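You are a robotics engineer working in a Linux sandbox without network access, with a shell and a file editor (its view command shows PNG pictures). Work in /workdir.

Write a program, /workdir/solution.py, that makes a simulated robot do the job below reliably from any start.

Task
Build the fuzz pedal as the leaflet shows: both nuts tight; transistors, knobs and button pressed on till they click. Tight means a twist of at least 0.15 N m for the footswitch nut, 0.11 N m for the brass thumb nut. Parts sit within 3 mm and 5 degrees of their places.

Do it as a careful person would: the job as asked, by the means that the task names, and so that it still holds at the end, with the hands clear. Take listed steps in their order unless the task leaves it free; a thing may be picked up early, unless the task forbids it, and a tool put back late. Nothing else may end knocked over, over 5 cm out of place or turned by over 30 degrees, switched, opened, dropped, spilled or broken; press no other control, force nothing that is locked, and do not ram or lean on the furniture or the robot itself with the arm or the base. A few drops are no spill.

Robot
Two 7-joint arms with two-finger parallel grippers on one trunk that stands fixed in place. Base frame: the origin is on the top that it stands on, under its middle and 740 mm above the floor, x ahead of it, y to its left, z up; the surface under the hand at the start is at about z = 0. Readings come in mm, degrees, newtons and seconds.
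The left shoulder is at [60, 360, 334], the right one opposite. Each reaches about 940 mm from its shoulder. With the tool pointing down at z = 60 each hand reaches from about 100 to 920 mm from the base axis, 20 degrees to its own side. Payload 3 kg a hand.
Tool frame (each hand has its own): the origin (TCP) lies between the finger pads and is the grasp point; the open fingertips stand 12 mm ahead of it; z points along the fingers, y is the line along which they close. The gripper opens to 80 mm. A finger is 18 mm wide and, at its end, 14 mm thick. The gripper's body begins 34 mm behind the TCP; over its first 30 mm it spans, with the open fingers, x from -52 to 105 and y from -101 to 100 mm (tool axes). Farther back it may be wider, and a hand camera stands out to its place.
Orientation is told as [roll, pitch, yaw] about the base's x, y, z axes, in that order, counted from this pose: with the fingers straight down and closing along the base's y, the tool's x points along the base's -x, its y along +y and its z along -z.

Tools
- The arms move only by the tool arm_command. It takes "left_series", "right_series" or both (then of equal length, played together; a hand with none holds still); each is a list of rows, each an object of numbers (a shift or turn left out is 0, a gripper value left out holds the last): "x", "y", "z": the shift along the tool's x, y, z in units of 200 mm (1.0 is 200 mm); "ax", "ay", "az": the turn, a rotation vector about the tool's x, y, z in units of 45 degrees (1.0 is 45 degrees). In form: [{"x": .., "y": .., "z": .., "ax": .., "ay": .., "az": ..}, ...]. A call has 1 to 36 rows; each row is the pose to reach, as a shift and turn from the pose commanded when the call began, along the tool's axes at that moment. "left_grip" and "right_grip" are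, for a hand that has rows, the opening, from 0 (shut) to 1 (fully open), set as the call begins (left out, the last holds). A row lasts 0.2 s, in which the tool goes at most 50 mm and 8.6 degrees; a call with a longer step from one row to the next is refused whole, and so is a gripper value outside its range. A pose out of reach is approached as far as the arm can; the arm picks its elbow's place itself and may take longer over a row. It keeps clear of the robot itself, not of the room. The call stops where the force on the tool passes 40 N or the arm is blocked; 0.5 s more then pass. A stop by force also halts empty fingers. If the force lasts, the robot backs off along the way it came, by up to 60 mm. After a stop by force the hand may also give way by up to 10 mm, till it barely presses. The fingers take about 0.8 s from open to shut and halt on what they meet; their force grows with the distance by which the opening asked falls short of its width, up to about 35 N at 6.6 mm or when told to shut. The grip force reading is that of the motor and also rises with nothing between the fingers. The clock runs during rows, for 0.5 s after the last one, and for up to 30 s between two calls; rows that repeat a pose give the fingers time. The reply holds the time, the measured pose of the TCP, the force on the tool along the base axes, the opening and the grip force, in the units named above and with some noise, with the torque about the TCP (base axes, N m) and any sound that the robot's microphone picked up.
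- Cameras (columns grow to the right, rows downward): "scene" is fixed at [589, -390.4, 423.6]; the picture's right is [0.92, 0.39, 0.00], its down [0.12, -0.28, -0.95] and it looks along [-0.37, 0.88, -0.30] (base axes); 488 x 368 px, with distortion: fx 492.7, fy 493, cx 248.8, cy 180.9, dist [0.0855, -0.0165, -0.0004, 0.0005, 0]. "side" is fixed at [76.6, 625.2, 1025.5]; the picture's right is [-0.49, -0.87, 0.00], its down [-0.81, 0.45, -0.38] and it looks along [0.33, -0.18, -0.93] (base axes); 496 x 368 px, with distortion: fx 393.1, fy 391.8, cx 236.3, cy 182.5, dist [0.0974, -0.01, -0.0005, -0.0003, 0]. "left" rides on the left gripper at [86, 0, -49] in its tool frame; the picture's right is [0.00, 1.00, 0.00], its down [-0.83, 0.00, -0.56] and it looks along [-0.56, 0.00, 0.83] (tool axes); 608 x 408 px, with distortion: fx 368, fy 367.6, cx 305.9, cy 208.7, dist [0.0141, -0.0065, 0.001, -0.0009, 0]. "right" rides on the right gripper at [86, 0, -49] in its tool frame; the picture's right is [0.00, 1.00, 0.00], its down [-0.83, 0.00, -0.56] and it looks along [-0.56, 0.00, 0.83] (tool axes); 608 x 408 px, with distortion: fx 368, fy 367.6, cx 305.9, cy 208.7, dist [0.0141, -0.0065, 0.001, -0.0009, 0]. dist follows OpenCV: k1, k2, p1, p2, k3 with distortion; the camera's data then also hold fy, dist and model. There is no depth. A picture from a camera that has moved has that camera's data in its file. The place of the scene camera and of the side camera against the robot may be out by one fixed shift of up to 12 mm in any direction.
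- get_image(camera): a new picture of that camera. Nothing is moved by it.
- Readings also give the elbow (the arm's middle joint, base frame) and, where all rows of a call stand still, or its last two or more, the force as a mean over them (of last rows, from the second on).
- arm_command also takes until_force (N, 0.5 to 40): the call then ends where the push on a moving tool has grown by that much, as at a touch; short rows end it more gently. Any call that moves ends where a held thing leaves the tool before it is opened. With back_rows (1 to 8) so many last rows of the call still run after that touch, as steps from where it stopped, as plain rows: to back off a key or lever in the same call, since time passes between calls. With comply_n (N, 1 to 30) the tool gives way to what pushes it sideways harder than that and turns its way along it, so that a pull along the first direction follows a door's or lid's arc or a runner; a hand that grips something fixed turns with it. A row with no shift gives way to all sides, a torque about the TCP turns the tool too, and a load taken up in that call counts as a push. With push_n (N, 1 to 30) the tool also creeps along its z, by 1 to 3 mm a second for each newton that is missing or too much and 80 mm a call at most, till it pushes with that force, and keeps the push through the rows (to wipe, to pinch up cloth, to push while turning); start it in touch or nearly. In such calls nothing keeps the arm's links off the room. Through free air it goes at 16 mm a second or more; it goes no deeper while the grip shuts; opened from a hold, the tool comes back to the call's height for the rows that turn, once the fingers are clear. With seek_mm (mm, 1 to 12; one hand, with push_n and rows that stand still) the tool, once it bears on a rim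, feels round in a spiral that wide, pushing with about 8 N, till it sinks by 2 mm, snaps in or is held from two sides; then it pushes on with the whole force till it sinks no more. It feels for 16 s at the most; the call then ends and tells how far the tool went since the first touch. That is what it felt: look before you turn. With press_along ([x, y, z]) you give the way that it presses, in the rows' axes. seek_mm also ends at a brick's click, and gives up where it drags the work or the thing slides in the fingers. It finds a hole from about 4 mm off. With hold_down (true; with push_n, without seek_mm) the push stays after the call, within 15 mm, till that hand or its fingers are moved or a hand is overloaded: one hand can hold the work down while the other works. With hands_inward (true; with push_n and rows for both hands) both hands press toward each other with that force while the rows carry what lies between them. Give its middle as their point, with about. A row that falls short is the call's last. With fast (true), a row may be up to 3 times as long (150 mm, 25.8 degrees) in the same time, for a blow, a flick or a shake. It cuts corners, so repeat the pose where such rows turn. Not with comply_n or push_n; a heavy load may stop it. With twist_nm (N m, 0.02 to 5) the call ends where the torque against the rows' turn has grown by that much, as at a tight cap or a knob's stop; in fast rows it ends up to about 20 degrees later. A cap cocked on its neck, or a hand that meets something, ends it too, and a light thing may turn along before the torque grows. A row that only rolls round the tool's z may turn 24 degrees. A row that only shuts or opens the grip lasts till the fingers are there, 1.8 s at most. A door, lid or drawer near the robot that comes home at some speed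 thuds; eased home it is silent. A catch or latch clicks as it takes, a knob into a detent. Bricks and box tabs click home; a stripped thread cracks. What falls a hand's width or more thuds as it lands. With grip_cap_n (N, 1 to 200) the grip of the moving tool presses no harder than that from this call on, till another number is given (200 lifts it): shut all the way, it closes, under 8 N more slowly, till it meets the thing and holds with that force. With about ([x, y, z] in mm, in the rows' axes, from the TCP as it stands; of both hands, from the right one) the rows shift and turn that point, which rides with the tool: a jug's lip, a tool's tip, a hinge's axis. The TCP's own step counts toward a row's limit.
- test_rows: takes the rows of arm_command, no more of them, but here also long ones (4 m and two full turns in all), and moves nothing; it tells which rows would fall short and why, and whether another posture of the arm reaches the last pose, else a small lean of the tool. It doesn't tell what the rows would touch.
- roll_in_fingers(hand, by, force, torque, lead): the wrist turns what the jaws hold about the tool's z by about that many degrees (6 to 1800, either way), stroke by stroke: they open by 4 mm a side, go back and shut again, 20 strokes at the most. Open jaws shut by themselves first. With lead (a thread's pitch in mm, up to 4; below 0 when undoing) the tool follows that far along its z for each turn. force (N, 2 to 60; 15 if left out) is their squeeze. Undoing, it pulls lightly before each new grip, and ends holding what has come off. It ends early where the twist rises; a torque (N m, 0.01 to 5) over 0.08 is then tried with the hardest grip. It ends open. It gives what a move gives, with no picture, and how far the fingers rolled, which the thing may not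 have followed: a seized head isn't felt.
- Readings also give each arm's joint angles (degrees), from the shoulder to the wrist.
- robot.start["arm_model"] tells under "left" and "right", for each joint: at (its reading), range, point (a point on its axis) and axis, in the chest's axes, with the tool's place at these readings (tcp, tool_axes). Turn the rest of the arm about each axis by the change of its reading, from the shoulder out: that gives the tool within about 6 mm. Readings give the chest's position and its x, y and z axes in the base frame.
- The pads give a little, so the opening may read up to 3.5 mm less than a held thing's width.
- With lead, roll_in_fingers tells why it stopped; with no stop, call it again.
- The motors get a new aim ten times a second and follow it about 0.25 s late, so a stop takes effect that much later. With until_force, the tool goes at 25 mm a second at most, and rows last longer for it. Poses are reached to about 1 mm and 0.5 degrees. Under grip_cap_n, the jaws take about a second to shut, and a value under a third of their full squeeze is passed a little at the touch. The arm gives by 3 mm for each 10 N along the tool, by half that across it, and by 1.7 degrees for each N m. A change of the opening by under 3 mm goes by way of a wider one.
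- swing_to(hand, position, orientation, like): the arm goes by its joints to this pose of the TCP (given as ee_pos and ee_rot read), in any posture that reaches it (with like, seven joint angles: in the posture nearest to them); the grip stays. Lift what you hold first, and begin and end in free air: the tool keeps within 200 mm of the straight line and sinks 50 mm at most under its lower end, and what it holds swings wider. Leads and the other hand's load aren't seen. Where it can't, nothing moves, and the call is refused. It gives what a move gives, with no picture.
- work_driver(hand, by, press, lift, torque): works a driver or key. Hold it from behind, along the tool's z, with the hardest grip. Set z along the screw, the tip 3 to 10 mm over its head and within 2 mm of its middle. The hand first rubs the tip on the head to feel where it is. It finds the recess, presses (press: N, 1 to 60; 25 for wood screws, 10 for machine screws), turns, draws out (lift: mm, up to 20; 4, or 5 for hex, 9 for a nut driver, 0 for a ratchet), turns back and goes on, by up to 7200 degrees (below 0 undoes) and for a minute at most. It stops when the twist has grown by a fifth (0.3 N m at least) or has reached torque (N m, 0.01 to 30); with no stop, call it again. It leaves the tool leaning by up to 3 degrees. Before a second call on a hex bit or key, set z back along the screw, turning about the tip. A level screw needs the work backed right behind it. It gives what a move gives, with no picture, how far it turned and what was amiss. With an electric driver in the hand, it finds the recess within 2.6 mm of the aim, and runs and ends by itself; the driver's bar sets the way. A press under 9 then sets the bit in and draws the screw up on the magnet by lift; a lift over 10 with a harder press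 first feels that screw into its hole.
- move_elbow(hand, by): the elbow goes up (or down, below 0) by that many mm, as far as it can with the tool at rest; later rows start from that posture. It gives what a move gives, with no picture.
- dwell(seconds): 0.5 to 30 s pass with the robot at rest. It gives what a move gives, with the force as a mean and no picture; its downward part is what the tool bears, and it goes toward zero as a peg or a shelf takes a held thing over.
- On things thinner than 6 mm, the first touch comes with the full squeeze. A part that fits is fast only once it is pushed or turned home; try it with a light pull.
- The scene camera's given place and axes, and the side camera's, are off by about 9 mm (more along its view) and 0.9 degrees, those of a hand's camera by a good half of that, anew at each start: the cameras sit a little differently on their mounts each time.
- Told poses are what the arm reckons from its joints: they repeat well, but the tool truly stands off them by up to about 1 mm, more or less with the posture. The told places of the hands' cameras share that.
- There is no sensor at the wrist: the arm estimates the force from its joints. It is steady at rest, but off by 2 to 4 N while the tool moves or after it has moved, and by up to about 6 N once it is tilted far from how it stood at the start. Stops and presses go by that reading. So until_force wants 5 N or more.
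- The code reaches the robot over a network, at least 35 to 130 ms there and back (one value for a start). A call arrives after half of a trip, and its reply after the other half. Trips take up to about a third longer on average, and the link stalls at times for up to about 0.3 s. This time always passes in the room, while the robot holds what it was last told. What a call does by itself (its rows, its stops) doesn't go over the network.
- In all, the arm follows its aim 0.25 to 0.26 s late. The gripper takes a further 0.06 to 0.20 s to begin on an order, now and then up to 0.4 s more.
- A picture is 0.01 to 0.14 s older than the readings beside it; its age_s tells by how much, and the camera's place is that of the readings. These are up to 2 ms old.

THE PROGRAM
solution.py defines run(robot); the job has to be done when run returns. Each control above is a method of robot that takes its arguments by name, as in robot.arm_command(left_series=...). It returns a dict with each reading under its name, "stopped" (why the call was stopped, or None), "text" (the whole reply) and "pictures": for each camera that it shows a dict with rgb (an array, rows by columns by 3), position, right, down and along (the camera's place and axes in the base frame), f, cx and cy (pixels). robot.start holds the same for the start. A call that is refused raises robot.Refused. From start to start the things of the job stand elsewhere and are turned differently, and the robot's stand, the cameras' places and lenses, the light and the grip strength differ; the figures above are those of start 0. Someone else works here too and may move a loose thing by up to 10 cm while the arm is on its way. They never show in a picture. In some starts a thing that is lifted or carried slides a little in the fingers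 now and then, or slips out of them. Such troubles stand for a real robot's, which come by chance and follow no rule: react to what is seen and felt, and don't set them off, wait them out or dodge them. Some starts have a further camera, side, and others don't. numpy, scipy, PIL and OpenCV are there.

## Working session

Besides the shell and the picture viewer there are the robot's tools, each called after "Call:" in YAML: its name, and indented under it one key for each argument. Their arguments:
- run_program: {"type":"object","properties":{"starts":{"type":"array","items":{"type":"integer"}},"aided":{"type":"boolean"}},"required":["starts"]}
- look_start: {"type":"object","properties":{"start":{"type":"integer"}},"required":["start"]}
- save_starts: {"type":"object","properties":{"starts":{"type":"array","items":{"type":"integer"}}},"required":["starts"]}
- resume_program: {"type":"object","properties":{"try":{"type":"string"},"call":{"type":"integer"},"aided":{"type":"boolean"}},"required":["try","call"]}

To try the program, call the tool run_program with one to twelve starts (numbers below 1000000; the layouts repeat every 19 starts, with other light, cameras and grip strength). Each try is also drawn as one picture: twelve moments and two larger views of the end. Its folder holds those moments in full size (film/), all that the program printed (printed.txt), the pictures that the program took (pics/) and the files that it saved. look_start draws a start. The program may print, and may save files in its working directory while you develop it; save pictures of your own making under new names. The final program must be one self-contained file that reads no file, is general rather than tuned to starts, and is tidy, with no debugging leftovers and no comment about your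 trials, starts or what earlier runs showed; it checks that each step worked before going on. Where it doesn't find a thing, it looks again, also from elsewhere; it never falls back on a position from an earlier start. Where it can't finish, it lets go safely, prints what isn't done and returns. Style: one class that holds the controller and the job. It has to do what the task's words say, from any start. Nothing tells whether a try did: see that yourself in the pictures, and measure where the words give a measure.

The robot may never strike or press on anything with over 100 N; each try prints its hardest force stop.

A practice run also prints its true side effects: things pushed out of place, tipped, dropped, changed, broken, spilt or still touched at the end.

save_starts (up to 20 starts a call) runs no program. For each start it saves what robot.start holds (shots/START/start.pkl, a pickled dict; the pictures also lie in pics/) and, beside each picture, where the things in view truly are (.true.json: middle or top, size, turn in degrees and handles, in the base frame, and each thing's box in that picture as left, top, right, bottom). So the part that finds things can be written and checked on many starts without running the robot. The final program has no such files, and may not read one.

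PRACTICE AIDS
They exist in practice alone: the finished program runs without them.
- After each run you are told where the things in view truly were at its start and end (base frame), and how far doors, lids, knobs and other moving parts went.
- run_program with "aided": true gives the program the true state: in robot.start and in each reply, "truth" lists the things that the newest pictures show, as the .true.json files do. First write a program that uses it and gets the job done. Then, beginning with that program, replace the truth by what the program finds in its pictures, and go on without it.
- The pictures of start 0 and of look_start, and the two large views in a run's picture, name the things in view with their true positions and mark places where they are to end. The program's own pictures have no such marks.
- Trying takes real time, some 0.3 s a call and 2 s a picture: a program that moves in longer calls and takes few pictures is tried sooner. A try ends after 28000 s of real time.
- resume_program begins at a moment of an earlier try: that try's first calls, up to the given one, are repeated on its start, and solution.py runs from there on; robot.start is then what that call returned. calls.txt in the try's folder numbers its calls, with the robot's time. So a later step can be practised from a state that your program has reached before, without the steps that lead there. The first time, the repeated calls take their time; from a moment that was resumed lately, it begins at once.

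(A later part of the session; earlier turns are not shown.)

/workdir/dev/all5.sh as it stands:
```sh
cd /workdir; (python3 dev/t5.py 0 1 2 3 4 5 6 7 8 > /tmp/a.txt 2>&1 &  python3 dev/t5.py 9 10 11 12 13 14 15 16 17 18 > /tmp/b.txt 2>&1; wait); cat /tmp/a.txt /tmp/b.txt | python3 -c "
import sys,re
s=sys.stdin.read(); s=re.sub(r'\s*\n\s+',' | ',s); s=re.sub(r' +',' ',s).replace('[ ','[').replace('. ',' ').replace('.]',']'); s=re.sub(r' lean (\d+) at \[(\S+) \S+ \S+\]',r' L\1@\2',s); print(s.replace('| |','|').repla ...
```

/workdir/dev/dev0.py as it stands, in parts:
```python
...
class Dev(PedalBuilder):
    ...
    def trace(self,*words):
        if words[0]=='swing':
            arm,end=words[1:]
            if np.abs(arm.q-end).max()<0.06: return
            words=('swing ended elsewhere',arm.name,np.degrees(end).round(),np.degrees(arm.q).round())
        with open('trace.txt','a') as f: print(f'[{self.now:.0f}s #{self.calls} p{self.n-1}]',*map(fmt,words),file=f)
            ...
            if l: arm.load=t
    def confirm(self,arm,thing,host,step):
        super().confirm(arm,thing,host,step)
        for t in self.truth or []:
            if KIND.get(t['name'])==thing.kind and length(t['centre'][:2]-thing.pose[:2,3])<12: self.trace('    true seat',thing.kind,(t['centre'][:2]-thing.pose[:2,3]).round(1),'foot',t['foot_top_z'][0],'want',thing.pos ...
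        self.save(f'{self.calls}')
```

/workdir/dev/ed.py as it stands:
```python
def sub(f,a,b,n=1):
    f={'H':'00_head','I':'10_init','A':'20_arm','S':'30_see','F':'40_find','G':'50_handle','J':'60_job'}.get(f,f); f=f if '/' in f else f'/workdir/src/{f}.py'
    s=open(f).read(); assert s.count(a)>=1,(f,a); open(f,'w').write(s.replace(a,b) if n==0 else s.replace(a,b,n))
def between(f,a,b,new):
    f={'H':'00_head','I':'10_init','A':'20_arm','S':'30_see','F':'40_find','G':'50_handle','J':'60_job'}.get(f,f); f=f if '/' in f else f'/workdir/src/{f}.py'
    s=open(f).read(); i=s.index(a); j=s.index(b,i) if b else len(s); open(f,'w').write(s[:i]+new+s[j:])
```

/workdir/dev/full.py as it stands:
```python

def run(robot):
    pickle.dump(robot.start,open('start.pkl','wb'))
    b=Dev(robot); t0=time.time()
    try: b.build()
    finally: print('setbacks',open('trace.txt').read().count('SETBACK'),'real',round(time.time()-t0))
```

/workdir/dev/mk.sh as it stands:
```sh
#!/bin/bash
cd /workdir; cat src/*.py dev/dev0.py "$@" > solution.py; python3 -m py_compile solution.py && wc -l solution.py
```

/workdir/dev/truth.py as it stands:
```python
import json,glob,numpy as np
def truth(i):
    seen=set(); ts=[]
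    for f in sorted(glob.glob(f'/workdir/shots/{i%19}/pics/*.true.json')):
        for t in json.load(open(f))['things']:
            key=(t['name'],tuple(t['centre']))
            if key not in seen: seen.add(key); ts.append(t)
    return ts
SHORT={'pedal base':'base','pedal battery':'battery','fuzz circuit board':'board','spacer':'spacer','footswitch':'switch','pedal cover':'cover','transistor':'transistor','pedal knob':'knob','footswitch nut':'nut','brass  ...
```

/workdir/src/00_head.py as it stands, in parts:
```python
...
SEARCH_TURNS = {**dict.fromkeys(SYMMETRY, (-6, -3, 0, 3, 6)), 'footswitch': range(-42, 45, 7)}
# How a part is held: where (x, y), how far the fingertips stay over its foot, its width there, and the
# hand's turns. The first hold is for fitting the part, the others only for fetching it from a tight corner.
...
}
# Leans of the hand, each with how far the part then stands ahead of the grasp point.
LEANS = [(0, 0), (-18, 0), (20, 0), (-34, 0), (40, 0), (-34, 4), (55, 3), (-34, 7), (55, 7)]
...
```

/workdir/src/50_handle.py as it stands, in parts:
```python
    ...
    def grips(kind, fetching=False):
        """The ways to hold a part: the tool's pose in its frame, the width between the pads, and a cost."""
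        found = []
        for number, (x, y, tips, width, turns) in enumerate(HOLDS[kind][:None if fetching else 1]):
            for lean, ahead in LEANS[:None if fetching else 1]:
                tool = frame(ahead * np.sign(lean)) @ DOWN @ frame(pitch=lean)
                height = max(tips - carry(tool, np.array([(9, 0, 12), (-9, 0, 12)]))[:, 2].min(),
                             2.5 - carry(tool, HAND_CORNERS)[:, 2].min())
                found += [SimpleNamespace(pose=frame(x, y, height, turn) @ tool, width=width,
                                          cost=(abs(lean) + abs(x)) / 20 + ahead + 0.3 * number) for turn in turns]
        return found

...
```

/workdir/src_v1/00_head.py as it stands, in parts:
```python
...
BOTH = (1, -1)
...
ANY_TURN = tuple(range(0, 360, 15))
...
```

```bash
cd /workdir; cat dev/off.py dev/t5.py dev/why.py dev/show.py
```

```text
import pickle,glob,sys,time,json
exec(''.join(open(f).read() for f in sorted(glob.glob('/workdir/src/*.py'))))
exec(open('/workdir/dev/truth.py').read())
np.set_printoptions(suppress=True, precision=2, linewidth=200)
KIND={'pedal base':'base','pedal battery':'battery','fuzz circuit board':'board','spacer':'spacer','footswitch':'footswitch','pedal cover':'cover','transistor':'transistor','pedal knob':'knob','footswitch nut':'footswitch nut','brass thumb nut':'thumb nut','footswitch button':'button'}
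def builder(start):
    class R: Refused=KeyError
    R.start=pickle.load(open(f'/workdir/shots/{start%19}/start.pkl','rb'))
    return PedalBuilder(R)
def overlay(b,view,things,zoom=2,crop=None):
    im=cv2.resize(np.clip(view.raw if hasattr(view,'raw') else view.rgb,0,255).astype(np.uint8)[...,::-1].copy(),None,fx=zoom,fy=zoom,interpolation=cv2.INTER_CUBIC)
    allp=[]
    for t in things:
        P,uv,n=b.outline(view,t)
        if len(P)<2: continue
        d,w=b.nearest_edges(view,uv,n,1.5); allp.append(uv)
        for p,a,c in zip((uv+.5)*zoom-.5,d,w): cv2.circle(im,(int(round(p[0])),int(round(p[1]))),1 if zoom>1.5 else 0,(255,0,255) if c>.3 and abs(a)<.9 else (255,255,0),-1)
    if crop:
        c=(np.vstack(allp).min(0)+np.vstack(allp).max(0))/2*zoom if allp else (300*zoom,200*zoom)
        im=cv2.getRectSubPix(im,crop,(float(int(c[0]))+.5,float(int(c[1]))+.5))
    return im
def sheet(T,cols,out='/workdir/pics/s.png'):
    T=list(T)
    while len(T)%cols: T.append(T[0]*0)
    cv2.imwrite(out,np.vstack([np.hstack(T[r:r+cols]) for r in range(0,len(T),cols)]))
def shot(b,run,i):
    d=pickle.load(open(glob.glob(f'/workdir/runs/{run}*/shot_{i:03d}.pkl')[0],'rb'))
    arm=b.arms[d['arm']=='right']; arm.pose=d['pose']; arm.gap=d['gap']; arm.camera=d['camera']
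    b.things=[SimpleNamespace(**t) for t in d['things']]; arm.load=None
    for t,l in zip(b.things,d['load']):
        if l: arm.load=t; t.pose=arm.pose@t.grip
    v=b.make_view(arm,d['pic']); v.raw=d['pic']['rgb']; v.truth=d['truth']; return v
def world(start):
    b=builder(start); T=truth(start); s=start%19; b.things=[]
    for d in sorted(glob.glob('/workdir/runs/02[78]_start*/survey.pkl')):
        if int(d.split('start')[1].split('/')[0])%19==s:
            T=T+[t for t in pickle.load(open(d,'rb'))['truth'] if not any(u['name']==t['name'] and length(np.subtract(u['centre'],t['centre']))<8 for u in T)]
    b.wall={2:648,17:648,0:848,18:848}.get(s,548)
    for t in T:
        if t['name']=='pedal leaflet': b.leaflet=frame(*t['centre'][:2],0,t['yaw']+90)@frame(-96.5)
        if t['name'] in KIND: b.things.append(SimpleNamespace(kind=KIND[t['name']],pose=frame(t['centre'][0],t['centre'][1],0,t['yaw']+90),seat=None,near=None))
    b.things.sort(key=lambda t:t.kind!='base'); b.things[0].seat=np.eye(4)
    b.things+=[SimpleNamespace(kind=k,pose=frame(x,b.wall-684),seat=None) for k,x in zip(STRANGERS,(235,300,365,436))]
    if s==0: b.leaflet=frame(513,568,0,1)
    if s==2: b.leaflet=frame(525,270.5,0,0)
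    for a in b.arms: a.calibrated=True
    return b
SEATS=[('battery',30,0,6),('board',27.5,0,26),('transistor',10,13.5,27.65),('transistor',10,-13.5,27.65),('spacer',-14,0,27.65),('spacer',70,0,27.65),('footswitch',-62,0,18),('cover',0,0,6),('thumb nut',70,0,49),('footswitch nut',-62,0,49),('knob',38,14.5,50),('knob',38,-14.5,50),('button',-62,0,60)]
def survey_data(start):
    d=glob.glob(f'/workdir/runs/*_start{start}/survey.pkl')[-1][:-11]; S=pickle.load(open(d+'/survey.pkl','rb'))
    class R: Refused=KeyError
    R.start=pickle.load(open(d+'/start.pkl','rb')); b=PedalBuilder(R); b.wall,b.leaflet=S['wall'],S['leaflet']; views=[]
    b.cams0=[a.camera for a in b.arms]
    for f in sorted(glob.glob(d+'/shot_*.pkl'))[:S['n']]:
        s=pickle.load(open(f,'rb')); arm=b.arms[s['arm']=='right']; arm.pose=s['pose']; arm.gap=s['gap']
        v=b.make_view(arm,s['pic']); v.raw=s['pic']['rgb']; views.append(v)
    for a,c,k in zip(b.arms,S['cams'],S['cal']): a.camera,a.calibrated=c,k
    K={**KIND,'control knob':'guitar knob','switch tip':'guitar switch tip'}
    b.true=[SimpleNamespace(kind=K[t['name']],pose=frame(*t['centre'][:2],0,t['yaw']+90)) for t in S['truth'] if t['name'] in K]
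    b.all_true=S['truth']
    return b,views
exec(open('/workdir/dev/off.py').read())
class Mock(PedalBuilder):
    def trace(self,*w):
        if w[0]=='SETBACK': self.out.append(f'\n   SETBACK {w[1]}\n  ')
    def travel(self,arm,goal):
        o=self.other(arm); o.q=o.parked
        p=self.route(arm,goal)
        if p is None: self.out.append('NOWAY'); arm.refused.append(goal); return False
        if arm.load:
            tr=self.links(arm,np.vstack([np.linspace(a,b,12) for a,b in zip(p,p[1:])]))[:,7]
            tilt=np.degrees(np.arccos((tr@arm.load.grip)[:,2,2].min())); z=(tr@arm.load.grip)[:,2,3].max()
            if tilt>15 or z>200: self.out.append(f'(tilt{tilt:.0f} z{z:.0f})')
        arm.q=goal; arm.pose=arm.aim=self.links(arm,goal)[0,7]; return True
    def pick(self,plan):
        t,arm=plan.thing,plan.arm; self.put(t,plan.take.place); self.reach(arm,self.vantage(arm,plan.take.posture,t)); arm.q=plan.take.posture
        t.grip=inverse(plan.take.grip.pose); t.origin=t.pose; arm.load=t; arm.gap=t.width=plan.take.grip.width; self.last=plan
    def set_down(self,arm,places):
        s=self.placings(arm,places)
        if not s: raise RuntimeError('no placing')
        self.reach(arm,s[0].posture); t,arm.load=arm.load,None; g=self.last.take.grip.pose
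        self.out.append(f'\n   shift {t.kind} {t.pose[:2,3].round()} {heading(t.pose):.0f} -> {s[0].place[:2,3].round()} {heading(s[0].place):.0f} {arm.name} c{self.last.cost:.0f} lean {np.degrees(np.arccos(-g[2,2])):.0f} at {g[:3,3].round()}\n  '); self.put(t,s[0].place)
    def find_missing(self): pass
    def recover(self):
        for a in self.arms:
            if a.load: t,a.load=a.load,None; self.put(t,t.origin)
    def do_step(self,step):
        if step is STEPS[0]: self.lay_out()
        arm=self.fetch(step); t=arm.load; host=self.host(step); S=self.placings(arm,[host.pose@step.seat])
        if not S: raise RuntimeError('no stance')
        ex=''
        if step.way=='screw':
            S=sorted(S[:8],key=lambda e:e.cost-np.ptp(self.roll_room(arm,e.posture,e.tool))/40); ex=f'/{np.ptp(self.roll_room(arm,S[0].posture,S[0].tool))}'
        self.reach(arm,self.vantage(arm,S[0].posture,host)); v=self.blank(arm); v.tool=arm.pose; n=len(self.outline(v,host)[0])
        arm.q=S[0].posture; arm.load=None; t.seat=host.seat@step.seat; self.put(host,host.pose); self.out.append(f'{arm.name[0]}{self.last.cost:.0f}{ex}'+(f'[see{n}]' if n<80 else ''))
for s in map(int,sys.argv[1:]) if sys.argv[1:] else range(19):
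    b=world(s); b.__class__=Mock; b.out=[]; t0=time.time()
    for a in b.arms: a.q=a.parked
    for step in STEPS:
        if not [t for t in b.things if t.kind==step.kind and t.seat is None]: b.out.append('MISSING'); continue
        for a in b.arms: a.refused.clear()
        ATTEMPTS=2
        if b.persist(b.do_step,step):
            t=[t for t in b.things if t.kind==step.kind and t.seat is None][0]; b.out.append(f'FAILED {t.pose[:2,3]}'); t.seat=b.host(step).seat@step.seat; b.put(b.things[0],b.things[0].pose)
    print(s,*b.out,f'({time.time()-t0:.0f}s)',flush=True)
exec(open('/workdir/dev/off.py').read())
def why(s,xy,alone=True):
    b=world(s); t=min(b.things,key=lambda t:length(t.pose[:2,3]-xy))
    for a in b.arms: a.q=a.parked
    H=b.holds(t.kind,[t.pose],b.grips(t.kind,True),10,[] if alone else b.known(t)); T=np.array([h.tool for h in H]); tg=b.tool_gap(T)
    Hn=b.holds(t.kind,[t.pose],b.grips(t.kind,True),10,b.known(t))
    print(s,t.kind,t.pose[:2,3],'holds',len(H),'with things',len(Hn),'best tool gap',tg.max().round(1),(tg>12).sum(),(tg>2).sum(), 'stances',[len(b.stances(a,H)) for a in b.arms],[len(b.stances(a,Hn)) for a in b.arms])
    rows=[]
    for a in b.arms:
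        ok=np.flatnonzero(tg>0)
        if not len(ok): continue
        q,i=b.postures(a,T[ok],5)
        if not len(q): continue
        g=b.arm_gap(a,q); balls=b.balls(a,q); r=BALLS[:,4]; limb=(BALLS[:,0]>0)&(BALLS[:,0]<7)
        for k in np.argsort(-g)[:2]:
            h=H[ok[i[k]]]; room=(np.minimum(b.room_gap(balls[k,limb]),balls[k,limb,2]-45)-r[limb])
            self_=(length(balls[k,OUTER_BALLS][:,None]-balls[k,INNER_BALLS])-r[OUTER_BALLS,None]-r[INNER_BALLS]-8)
            ob=b.balls(b.other(a),b.other(a).parked)[0]; oth=length(balls[k,4:,None]-ob)-r[4:,None]-r-5
            hi,ok2=b.follow(a,q[k],above(h.tool,72))
            print('   ',a.name,f'gap {g[k]:.0f} tool {tg[ok[i[k]]]:.0f} room {room.min():.0f}#{room.argmin()+4} self {self_.min():.0f} other {oth.min():.0f} up {ok2[0]} {b.arm_gap(a,hi)[0]:.0f}',np.degrees(q[k]).round(),'lean',np.degrees(np.arcsin(h.grip.pose[2,0])).round(),'yaw',heading(h.tool).round(),h.grip.pose[:3,3].round())
for s,xy in [(2,(459,393)),(2,(135,436)),(8,(141,195)),(8,(116,245)),(9,(370,455)),(13,(168,268)),(14,(567,449)),(14,(194,446)),(14,(496,230)),(16,(359,478)),(17,(157,294)),(17,(161,409))]: why(s,xy)
exec(open('/workdir/dev/off.py').read())
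# show.py run cols zoom overlay ids...
run=sys.argv[1]; b=builder(int(glob.glob(f'/workdir/runs/{run}*')[0].split('start')[1])); T=[]
ids=[]
for a in sys.argv[5:]: ids+=list(range(int(a.split('-')[0]),int(a.split('-')[-1])+1))
for i in ids:
    v=shot(b,run,i); im=overlay(b,v,b.things if sys.argv[4]=='1' else [],float(sys.argv[3])); cv2.putText(im,str(i),(3,14),0,0.5,(0,255,255)); T.append(im)
sheet(T,int(sys.argv[2]))
```

View /workdir/pics/layouts.png

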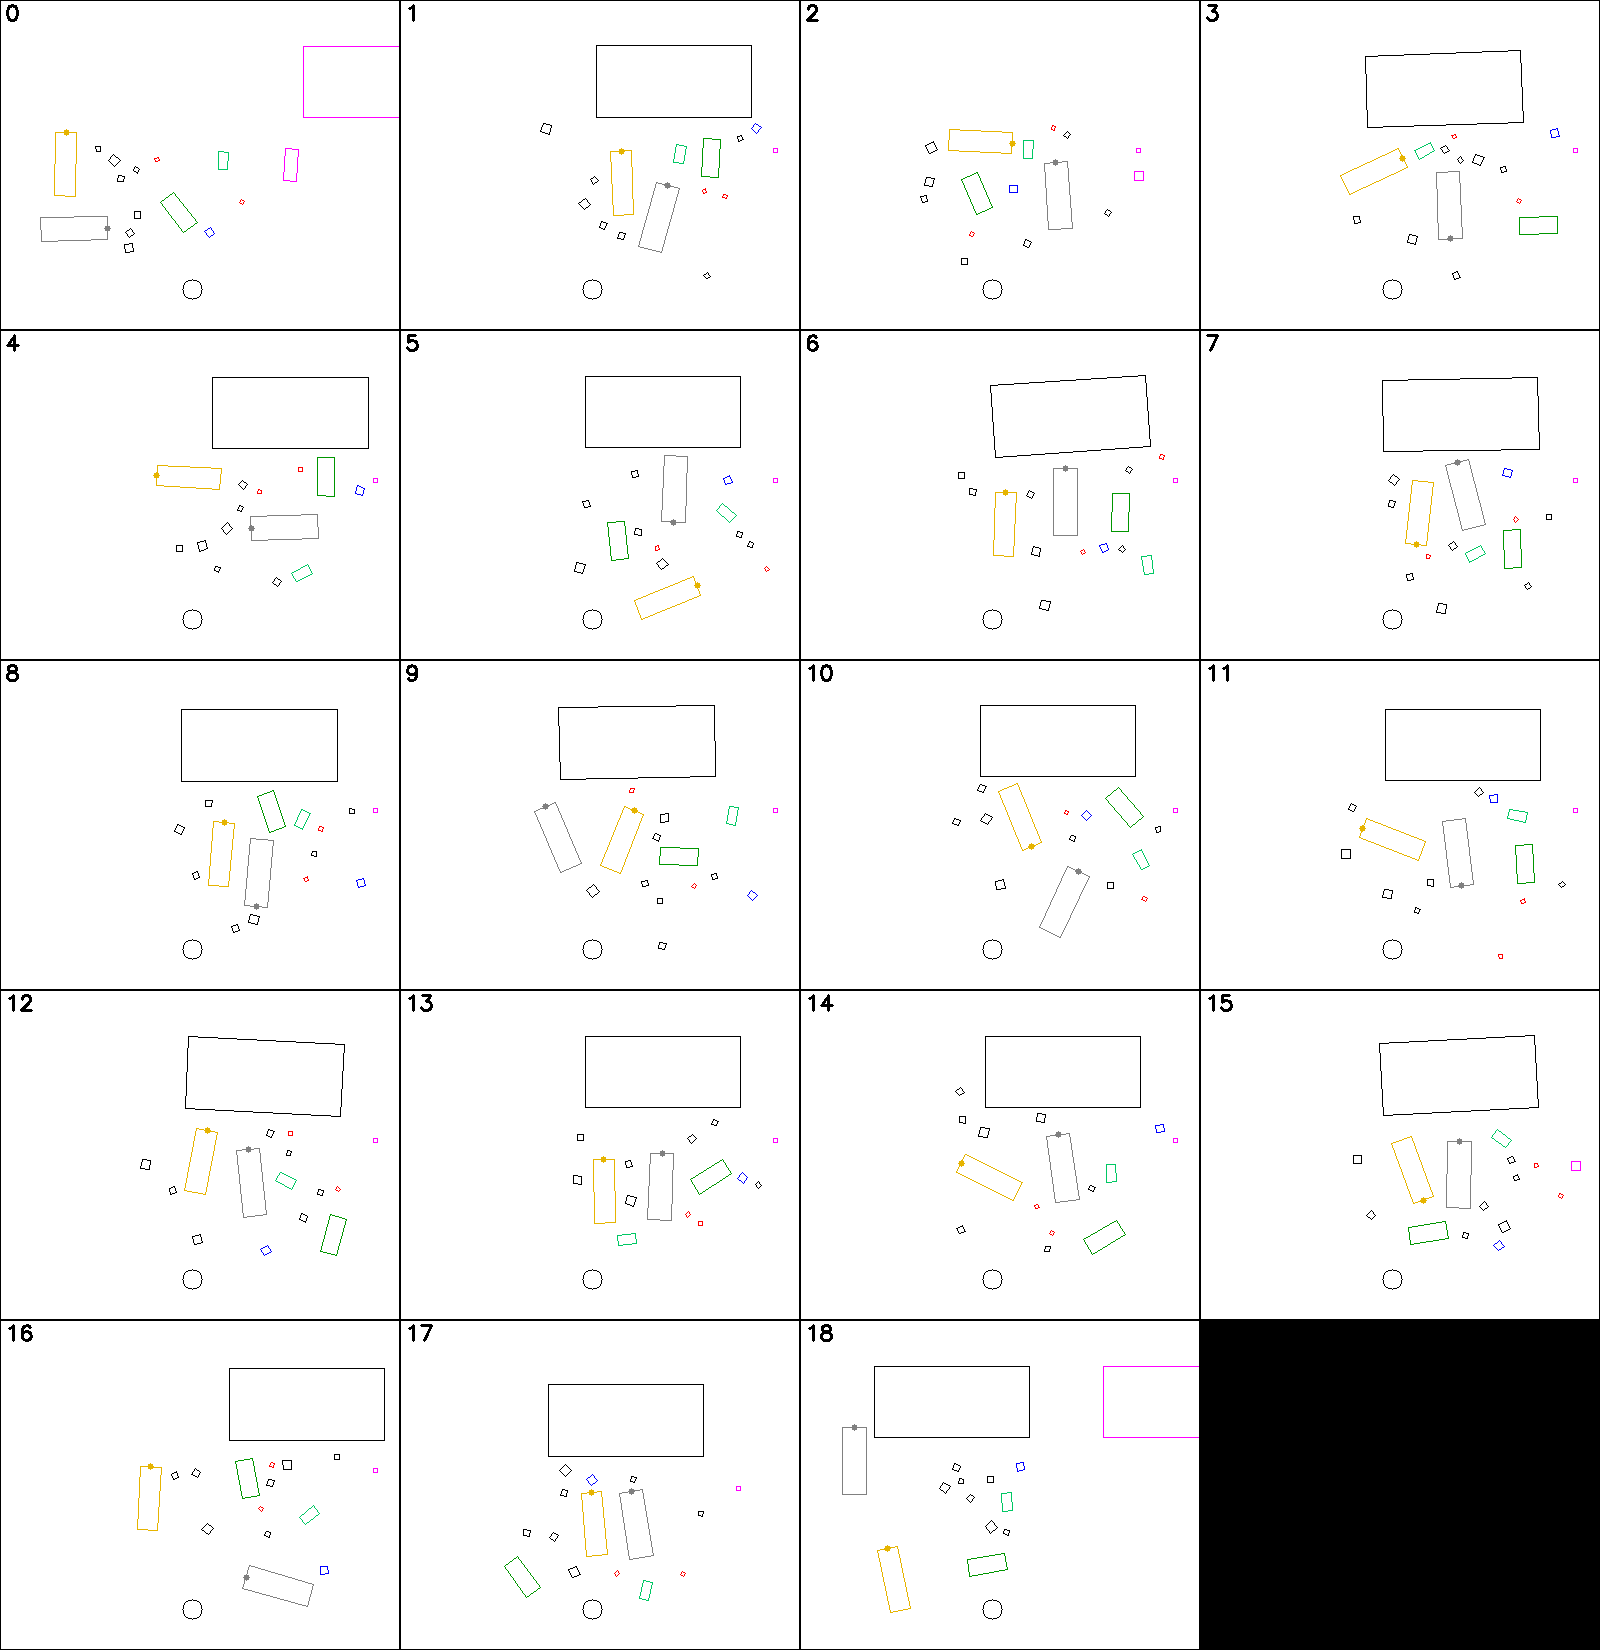

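```bash
cd /workdir; python3 - <<'E'
exec(open('dev/ed.py').read())
f='/workdir/dev/dev0.py'
sub(f,"arm,end=words[1:]\n            if np.abs(arm.q-end).max()<0.06: return","arm,end,there=words[1:]\n            if there and np.abs(arm.q-end).max()<0.06: return")
sub(f,"def confirm(self,arm,thing,host,step):\n        super().confirm(arm,thing,host,step)","def confirm(self,arm,thing,step):\n        super().confirm(arm,thing,step)")
E
time bash dev/all5.sh
```

```text
0 | base [224 680] -89 -> [170 673] -29 left c6 L0@-14 | l5 | board [267 398] -142 -> [365 403] -29 left c9 L40@10 | l6 l5 | transistor [296 226] -36 -> [275 583] 16 left c6 L20@0 | (tilt20 z200) l8 l4 l4 | footswitch [213 314] -54 -> [290 598] -29 left c10 L40@0 | l5 l6[see4] l6/230 l4/280 | knob [212 530] 81 -> [320 658] 1 left c8 L20@0 | l4 | knob [261 510] -104 -> [320 643] -134 left c6 L18@0 | l6 | button [171 532] 96 -> [320 688] 16 left c11 L40@0 | l4 (25s)
1 r5 r2 r3 r3 r3 | spacer [97 52] -145 -> [380 103] 135 right c7 L34@0 | r1 | footswitch [495 -82] -39 -> [200 103] -15 right c3 L0@0 | r2 r4 r3/280 (tilt28 z218) | footswitch nut [494 486] 89 -> [260 88] 90 left c7 L18@0 | r4/280 r4 r7 r2 (16s)
2 | battery [438 264] 179 -> [395 53] 4 left c7 L0@0 | r4 | board [319 403] 23 -> [320 383] 4 right c5 L18@10 | r5 | transistor [209 416] 154 -> [380 98] 139 right c7 L34@0 | r3 | transistor [496 196] 19 -> [275 263] 19 right c5 L18@0 | r3 r2 r3 r3 | SETBACK the cover is out of reach | SETBACK the cover is out of reach | FAILED [459 393] l9/250 | footswitch nut [444 525] 102 -> [245 83] 64 left c3 L0@0 | r4/280 | knob [183 267] 172 -> [350 278] -101 right c5 L18@0 | r2 | SETBACK the knob is out of reach | SETBACK the knob is out of reach | FAILED [135 436] | button [349 531] 82 -> [245 83] 64 left c5 L0@0 | r3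 (26s)
3 | battery [435 274] 119 -> [320 118] -178 right c4 L0@0 | r3 r4 r3 | transistor [473 194] 10 -> [335 298] 17 right c4 L18@0 | r3 r2 r2 r5 (tilt16 z172) | cover [378 411] -65 -> [320 58] 152 right c6 L18@22 | r4 r3/280 r2/280 | knob [248 457] 126 -> [305 118] 122 right c6 L34@0 | r2 | knob [97 189] 140 -> [245 118] 122 right c4 L18@0 | r2 | button [195 306] -58 -> [350 118] -88 right c9 L20@0 | r2 (19s)
4 r7 r5 r3 r3 r2 | spacer [195 294] 161 -> [395 163] -133 right c4 L18@0 | r2 r2 l7[see3] | thumb nut [251 396] -21 -> [395 163] 17 right c5 L20@0 | r3/280 (tilt1 z221) r3/280 r2 r2 r2 (14s)
5 | base [412 138] 178 -> [335 133] -152 right c3 L0@-14 | r2 r3 r3 l6 l3 l4 l3 r5 r3/280 | footswitch nut [199 395] 165 -> [380 253] -122 right c6 L18@0 | r3/260 r2 (tilt1 z223) l8 r3 (15s)
6 l4 l2 r4 | transistor [499 -97] -11 -> [410 43] -45 right c5 L18@0 | r3 r2 r2 r2 r4[see32] r3/230 | footswitch nut [98 219] 109 -> [320 73] 105 right c6 L18@0 | r3/280 l4 (tilt6 z223) l3 r3 (14s)
7 | base [396 163] 15 -> [395 133] 75 right c4 L0@-14 | r3 r3 r3 r3 r2 r4 r2 r4[see27] r3/280 | footswitch nut [89 228] 140 -> [335 -2] 120 right c8 L34@0 | r3/280 r1 | knob [175 314] 160 -> [335 238] -75 right c8 L34@0 | r2 l4 (18s)
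8 r4 r3 r2 r3 r2 r2 r5 | cover [317 283] -5 -> [335 28] 145 right c5 L0@-22 | r3[see27] r3/280 | SETBACK the footswitch nut is out of reach | SETBACK the footswitch nut is out of reach | FAILED [141 195] r3 | SETBACK the knob is out of reach | SETBACK the knob is out of reach | FAILED [116 245] l8 (14s)
9 | SETBACK the battery is out of reach | SETBACK the battery is out of reach | FAILED [421 -17] | SETBACK the board is out of reach | SETBACK the board is out of reach | FAILED [310 127] l10 l8 | SETBACK the spacer is out of reach | SETBACK the spacer is out of reach | FAILED [191 178] | SETBACK the spacer is out of reach | SETBACK the spacer is out of reach | FAILED [257 31] | SETBACK the footswitch is out of reach | SETBACK the footswitch is out of reach | FAILED [206 -71] | SETBACK the cover is out of reach | SETBACK the cover is out of reach | FAILED [356 280] | SETBACK the thumb nut is out of reach | SETBACK the thumb nut is out of reach | FAILED [238 218] | SETBACK the footswitch nut is out of reach | SETBACK the footswitch nut is out of reach | FAILED [217 359] | SETBACK the knob is out of reach | SETBACK the knob is out of reach | FAILED [363 187] | knob [69 172] 140 -> [410 328] 83 right c6 L18@0 | l6 | SETBACK the button is out of reach | SETBACK the button is out of reach | FAILED [415 166] (177s)
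10 | base [188 167] -25 -> [185 163] 5 right c3 L0@-14 | r3 r4 r3 r4 r2 r2 r2 r4 | thumb nut [404 458] 72 -> [335 148] 20 left c5 L0@0 | r4/280 (tilt5 z206) r4/270 r2 | knob [494 389] -37 -> [290 88] 140 left c6 L0@0 | r3 | button [412 377] 73 -> [215 13] -130 right c3 L18@0 | r3 (20s)
11 r5 r2 r3 | transistor [41 68] -134 -> [320 103] 142 right c7 L34@0 | r3 r4 | spacer [164 294] 160 -> [305 88] 157 right c16 L34@-4 | r2 r4 | cover [357 361] 69 -> [290 28] -173 right c4 L0@-22 | r4[see31] (tilt10 z224) | thumb nut [442 469] 108 -> [305 88] 82 left c5 L0@0 | r4/280 (tilt57 z267) | footswitch nut [318 487] 121 -> [380 283] -128 left c10 L34@0 | r4/280 r3 | knob [484 127] 12 -> [335 103] 112 right c4 L18@0 | r2 | button [209 374] 171 -> [320 283] -98 right c4 L18@0 | r2 (22s)
12 r4 r3 r3 r3 r2 r2 r2 r4 | thumb nut [300 414] 120 -> [320 283] -99 right c3 L18@0 | r3/260 (tilt29 z186) | footswitch nut [370 487] 110 -> [275 103] 111 left c8 L18@0 | r4/280 r2 r3 | button [168 347] 179 -> [260 103] 126 right c22 L34@-7 | r2 (15s)
13 | SETBACK the battery is out of reach | SETBACK the battery is out of reach | FAILED [168 268] r4 r3 r3 r3 r3 r2 r4[see29] r3/260 r3/260 r2 l5 (tilt16 z102) | button [328 401] 86 -> [305 268] -107 right c5 L18@0 | r2 (19s)
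14 r4 | board [174 58] -59 -> [305 13] 8 right c2 L0@10 | r2 r3 r3 r2 | spacer [142 212] 129 -> [410 88] 128 right c3 L18@0 | r2 r3 r6[see31] | SETBACK the thumb nut is out of reach | SETBACK the thumb nut is out of reach | FAILED [567 449] l8/280 NOWAY | SETBACK the arm found no way | (tilt16 z225) l4 | SETBACK the knob is out of reach | SETBACK the knob is out of reach | FAILED [194 446] | SETBACK the button is out of reach | SETBACK the button is out of reach | FAILED [496 230] (18s)
15 r5 | board [185 264] -81 -> [365 103] -1 right c3 L0@10 | r5 r3 r4 r2 r2 r3 r4[see28] r2/280 r2/280 r2 | knob [233 418] 148 -> [380 268] -106 right c5 L18@0 | r2 (tilt6 z206) | button [384 455] 93 -> [230 103] 29 left c6 L0@0 | r3 (16s)
16 | base [122 129] 74 -> [215 88] 104 right c4 L0@-14 | r2 r3 r3 r4 r3 r3 r3 | SETBACK the cover is out of reach | SETBACK the cover is out of reach | FAILED [359 478] (tilt24 z102) | thumb nut [421 408] -109 -> [275 193] 44 right c4 L20@0 | r3/280 r3/260 r2 | knob [428 351] 59 -> [275 193] -166 right c3 L18@0 | r2 r2 (21s)
17 (tilt26 z102) | battery [111 216] 168 -> [350 128] -21 right c8 L18@0 | r2 | board [148 551] -144 -> [305 143] -171 left c24 L55@9 | r5 r3 | SETBACK the transistor is out of reach | SETBACK the transistor is out of reach | FAILED [157 294] r2 r3 | footswitch [410 362] -51 -> [290 158] -81 right c4 L18@0 | r2 r5 l9/260 | SETBACK the footswitch nut is out of reach | SETBACK the footswitch nut is out of reach | FAILED [161 409] | knob [266 539] -36 -> [320 158] -66 left c7 L20@0 | r3 | knob [256 465] 116 -> [335 158] 129 right c6 L34@0 | r2 | button [435 434] 16 -> [305 158] 99 left c7 L0@0 | r3 (19s)
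18 | base [461 733] 0 -> [350 718] 0 left c4 L0@-14 | battery [350 322] 3 -> [350 583] 0 left c4 L20@0 | l4 | board [180 375] 100 -> [365 613] 0 left c21 L55@12 | l4 | transistor [187 265] -41 -> [365 643] -60 left c10 L40@0 | l4 | transistor [264 483] 15 -> [410 613] -30 left c7 L40@0 | l3 l4 | spacer [268 323] 179 -> [380 583] -135 left c8 L34@0 | l3 l5 | cover [140 627] 12 -> [305 568] 0 left c7 L20@22 | l7[see27] l5/270 | footswitch nut [282 364] 27 -> [215 643] 75 left c7 L20@0 | l4/280 l2 l3 l3 (25s)

real	5m51.551s
user	8m6.411s
sys	0m6.028s
```

```bash
cd /workdir; for d in runs/032_start*; do echo $d; awk '/STEP cover/{f=1} /STEP thumb/{f=0} f' $d/trace.txt | cut -c1-170 | head -30; done; cat shots/7/pics/000_scene.true.json | head -c 1500
```

```text
runs/032_start57
runs/032_start58
runs/032_start59
[522s #321 p94] ==== STEP cover
[526s #323 p94] swing ended elsewhere right [  33.   -2.    3. -110.   -2.  116.   35.] [  38.   -2.   -2. -110.   -2.  116.   35.]
runs/032_start60
runs/032_start61
runs/032_start62
runs/032_start63
runs/032_start64
[337s #240 p76] ==== STEP cover
[337s #240 p76] plan cover right 1.30
[343s #243 p77] locate cover 0.96 147 [-0.4   0.13  0.23 -0.   -0.    0.05]
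[347s #246 p78] locate cover 0.92 256 [-0.03  0.1   0.08  0.   -0.   -0.06]
[352s #249 p78] gripped [-0.63  0.14 -0.68 -0.1   0.2  -0.08] 55.90 [-1.4 -2.8  1.2]
[352s #250 p78]     true in hand [ 0.  -0.5 -0.5] tilt 0 yaw 0
[352s #250 p79] in hand cover 0.81 37 [-0.22  0.38  0.   -0.    0.    0.37] 55.90
[354s #252 p79]     true in hand [-0.8 -1.3 -0.4] tilt 0 yaw 0
[354s #252 p80] in hand cover 0.82 37 [-0.03  0.01  0.08  0.12 -0.03 -0.12] 55.90
[361s #256 p80]     true in hand [ 0.7 -0.8 -0.3] tilt 0 yaw 0
[361s #256 p81] locate base 0.00 0 [-11.76   1.64   0.    -0.     0.    -6.  ]
[361s #256 p81] SETBACK the base is not where it was
[373s #266 p83] survey 2 ['r', 'r'] [ 0  0 90]
[383s #273 p86] swing ended elsewhere right [  31.    0.   35. -117.   36.  123.  139.] [  35.    0.   31. -116.   36.  123.  139.]
[409s #288 p92] swing ended elsewhere left [ -27.   -6.  -24. -138.   -6.  125.  -61.] [ -30.   -5.  -20. -138.   -6.  125.  -61.]
[415s #291 p93] swing ended elsewhere right [ 20.  13.  30. -88. -27.  97.  -3.] [ 24.  12.  25. -88. -26.  97.  -4.]
[430s #299 p95] swing ended elsewhere right [  31.   71.   74.  -74.  -64.  125. -141.] [  32.   69.   71.  -74.  -60.  127. -142.]
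[441s #305 p98] survey 15 ['r', 'r', 'r', 'r', 'r', 'r', 'r', 'l', 'l', 'l', 'r', 'r', 'r', 'r', 'l'] [  0  13  35 100 112 154 101  20   8]
[487s #331 p109] swing ended elsewhere right [ 34.  72.  83. -71. -79.  93. -61.] [ 34.  69.  79. -71. -75.  95. -62.]
[513s #346 p114] survey 16 ['l', 'l', 'l', 'l', 'l', 'l', 'l', 'l', 'l', 'l', 'l', 'r', 'l', 'l', 'r', 'r'] [  0   8  65 101 135 102  71  48  13]
runs/032_start68
runs/032_start69
runs/032_start70
runs/032_start72
[449s #269 p80] ==== STEP cover
[449s #269 p80] plan cover right 1.64
[456s #272 p81] locate cover 0.98 322 [ 0.16 -0.22 -0.34 -0.    0.   -0.2 ]
[459s #275 p82] locate cover 0.87 549 [-0.01 -0.09  0.03  0.    0.   -0.08]
[464s #278 p82] gripped [-0.01 -0.44 -0.31  0.2  -0.   -0.05] 55.80 [-2.6 -1.5  1.4]
[464s #279 p82]     true in hand [ 0.  -0.7 -1.1] tilt 0 yaw 1
[464s #279 p83] in hand cover 0.80 195 [ 0.14  0.21 -0.   -0.    0.   -0.03] 55.80
[466s #281 p83]     true in hand [-0.  -0.2 -1. ] tilt 0 yaw 1
[466s #281 p84] in hand cover 0.82 195 [-0.03  0.   -0.17  0.09 -0.03  0.04] 55.80
[474s #285 p84]     true in hand [ 0.  -0.1 -0. ] tilt 0 yaw 0
[474s #285 p85] locate base 0.69 78 [-0.52  0.17 -0.04 -0.    0.   -0.33]
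[476s #288 p85]     true in hand [ 0.  -0.1 -0.1] tilt 0 yaw 0
[476s #288 p86] in hand cover 0.78 195 [-0.04  0.14 -0.07  0.03  0.16 -0.07] 55.80
[476s #288 p86] locate base 0.69 156 [-0.03 -0.28 -0.09 -0.    0.    0.01]
[478s #289 p86] over [ -0.1    0.21 -64.99   0.1    0.1    0.1 ]
[482s #290 p86] down 7 [ 0.89 -0.58 -0.39 -0.    0.1   0.1 ] [-1.2  1.7 -1.7]
[486s #294 p87] confirm cover 0.88 255 [ 0.82  0.65  0.02 -0.    0.   -0.13]
[486s #294 p87]     true seat cover [0.  0.3] foot 6.00 want 5.40 tilt 0
[486s #294 p87] saved 294
{"time_s": 0.0, "things": [{"name": "pedal base", "centre": [396.0, 163.0, 29.0], "size": [64.0, 180.0, 57.0], "yaw": -75.0, "tilt": 0, "foot_top_z": [0.0, 57.0], "box": [208, 104, 260, 195]}, {"name": "pedal battery", "centre": [237.0, 137.0, 9.0], "size": [26.0, 48.0, 18.0], "yaw": -152.0, "tilt": 0, "foot_top_z": [0.0, 18.0], "box": [230, 216, 259, 240]}, {"name": "fuzz circuit board", "centre": [250.0, 36.0, 18.0], "size": [46.0, 103.0, 36.0], "yaw": -88.0, "tilt": 0, "foot_top_z": [0.0, 36.0], "box": [285, 196, 312, 250]}, {"name": "spacer", "centre": [337.0, -62.0, 9.0], "size": [13.0, 13.0, 17.0], "yaw": -91.0, "tilt": 0, "foot_top_z": [0.0, 17.0], "box": [345, 174, 354, 183]}, {"name": "spacer", "centre": [150.0, -6.0, 9.0], "size": [13.0, 13.0, 17.0], "yaw": 130.0, "tilt": 0, "foot_top_z": [0.0, 17.0], "box": [318, 272, 327, 280]}, {"name": "footswitch", "centre": [455.0, 50.0, 25.0], "size": [20.0, 20.0, 50.0], "yaw": 74.0, "tilt": 0, "foot_top_z": [0.0, 50.0], "box": [284, 111, 297, 129]}, {"name": "pedal cover", "centre": [347.0, 288.0, 22.0], "size": [56.0, 172.0, 43.0], "yaw": 84.0, "tilt": 0, "foot_top_z": [0.0, 43.0], "box": [142, 122, 190, 216]}, {"name": "transistor", "centre": [229.0, 264.0, 8.0], "size": [10.0, 10.0, 15.0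], "yaw": -97.0, "tilt": 0, "foot_top_z": [0.0, 15.0], "box": [174, 228, 180, 234]}, {"name": "pedal knob", "centre": [258.0, 198.0, 8.0], "size": [17.0, 17.0, 15.0], "yaw": 38.0, "tilt": 0, "foot_top_z": [0.0, 15.0], "box": [208, 211, 217
```

```bash
cd /workdir; python3 - <<'E'
exec(open('dev/ed.py').read())
between('H',"# How a part is held:","# Leans of the hand",'''# How a part is held: where (x, y), how far the fingertips stay over its foot, its width there, and the hand's turns.
HOLDS = {
    'base': [(-14, 0, 30, 6, ANY_TURN[::2])],
    'battery': [(0, 0, 4, 26.5, (0, 180))],
    'board': [(10.5, 0, 5, 44.8, (0, 180))],
    'transistor': [(0, 0, 6.5, 9.6, (0,))],
    'spacer': [(0, 0, 5, 13, (0,))],
    'footswitch': [(0, 0, 10, 19.8, (0,))],
    'cover': [(-34, 0, 20, 56, (0,)), (34, 0, 20, 56, (180,))],
    'thumb nut': [(0, 0, 2.5, 16, (0,))],
    'footswitch nut': [(0, 0, 2.5, 24, (0,))],
    'knob': [(0, 0, 3, 16.5, (0,))],
    'button': [(0, 0, 2.5, 22, (0,))],
}
# Further holds that serve to fetch a part from a tight corner, but not to fit it.
SPARE_HOLDS = {
    'base': [(-62, 0, 10, 27.8, (0, 90, 180, 270)), (70, 0, 40, 6, ANY_TURN[::2])],
    'battery': [(0, 0, 4, 48, (90, 270)), (14, 0, 4, 26.5, (0, 180)), (-14, 0, 4, 26.5, (0, 180))],
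    'board': [(10.5, 14.5 * side, 20, 6, ANY_TURN[::2]) for side in BOTH],
    'transistor': [(0, 0, 2, 9.6, (0,))],
    'spacer': [(0, 0, 2, 13, (0,))],
    'footswitch': [(0, 0, 28, 11.8, (0, 22, 45, 68))],
    'cover': [(x, 0, 20, 56, (0, 180)) for x in (0, 54, -54, 74, -74)],
}
''')
sub('G',"enumerate(HOLDS[kind][:None if fetching else 1]):","enumerate(HOLDS[kind] + SPARE_HOLDS.get(kind, []) * fetching):")
E
bash dev/mk.sh dev/full.py
```

```text
1628 solution.py
```

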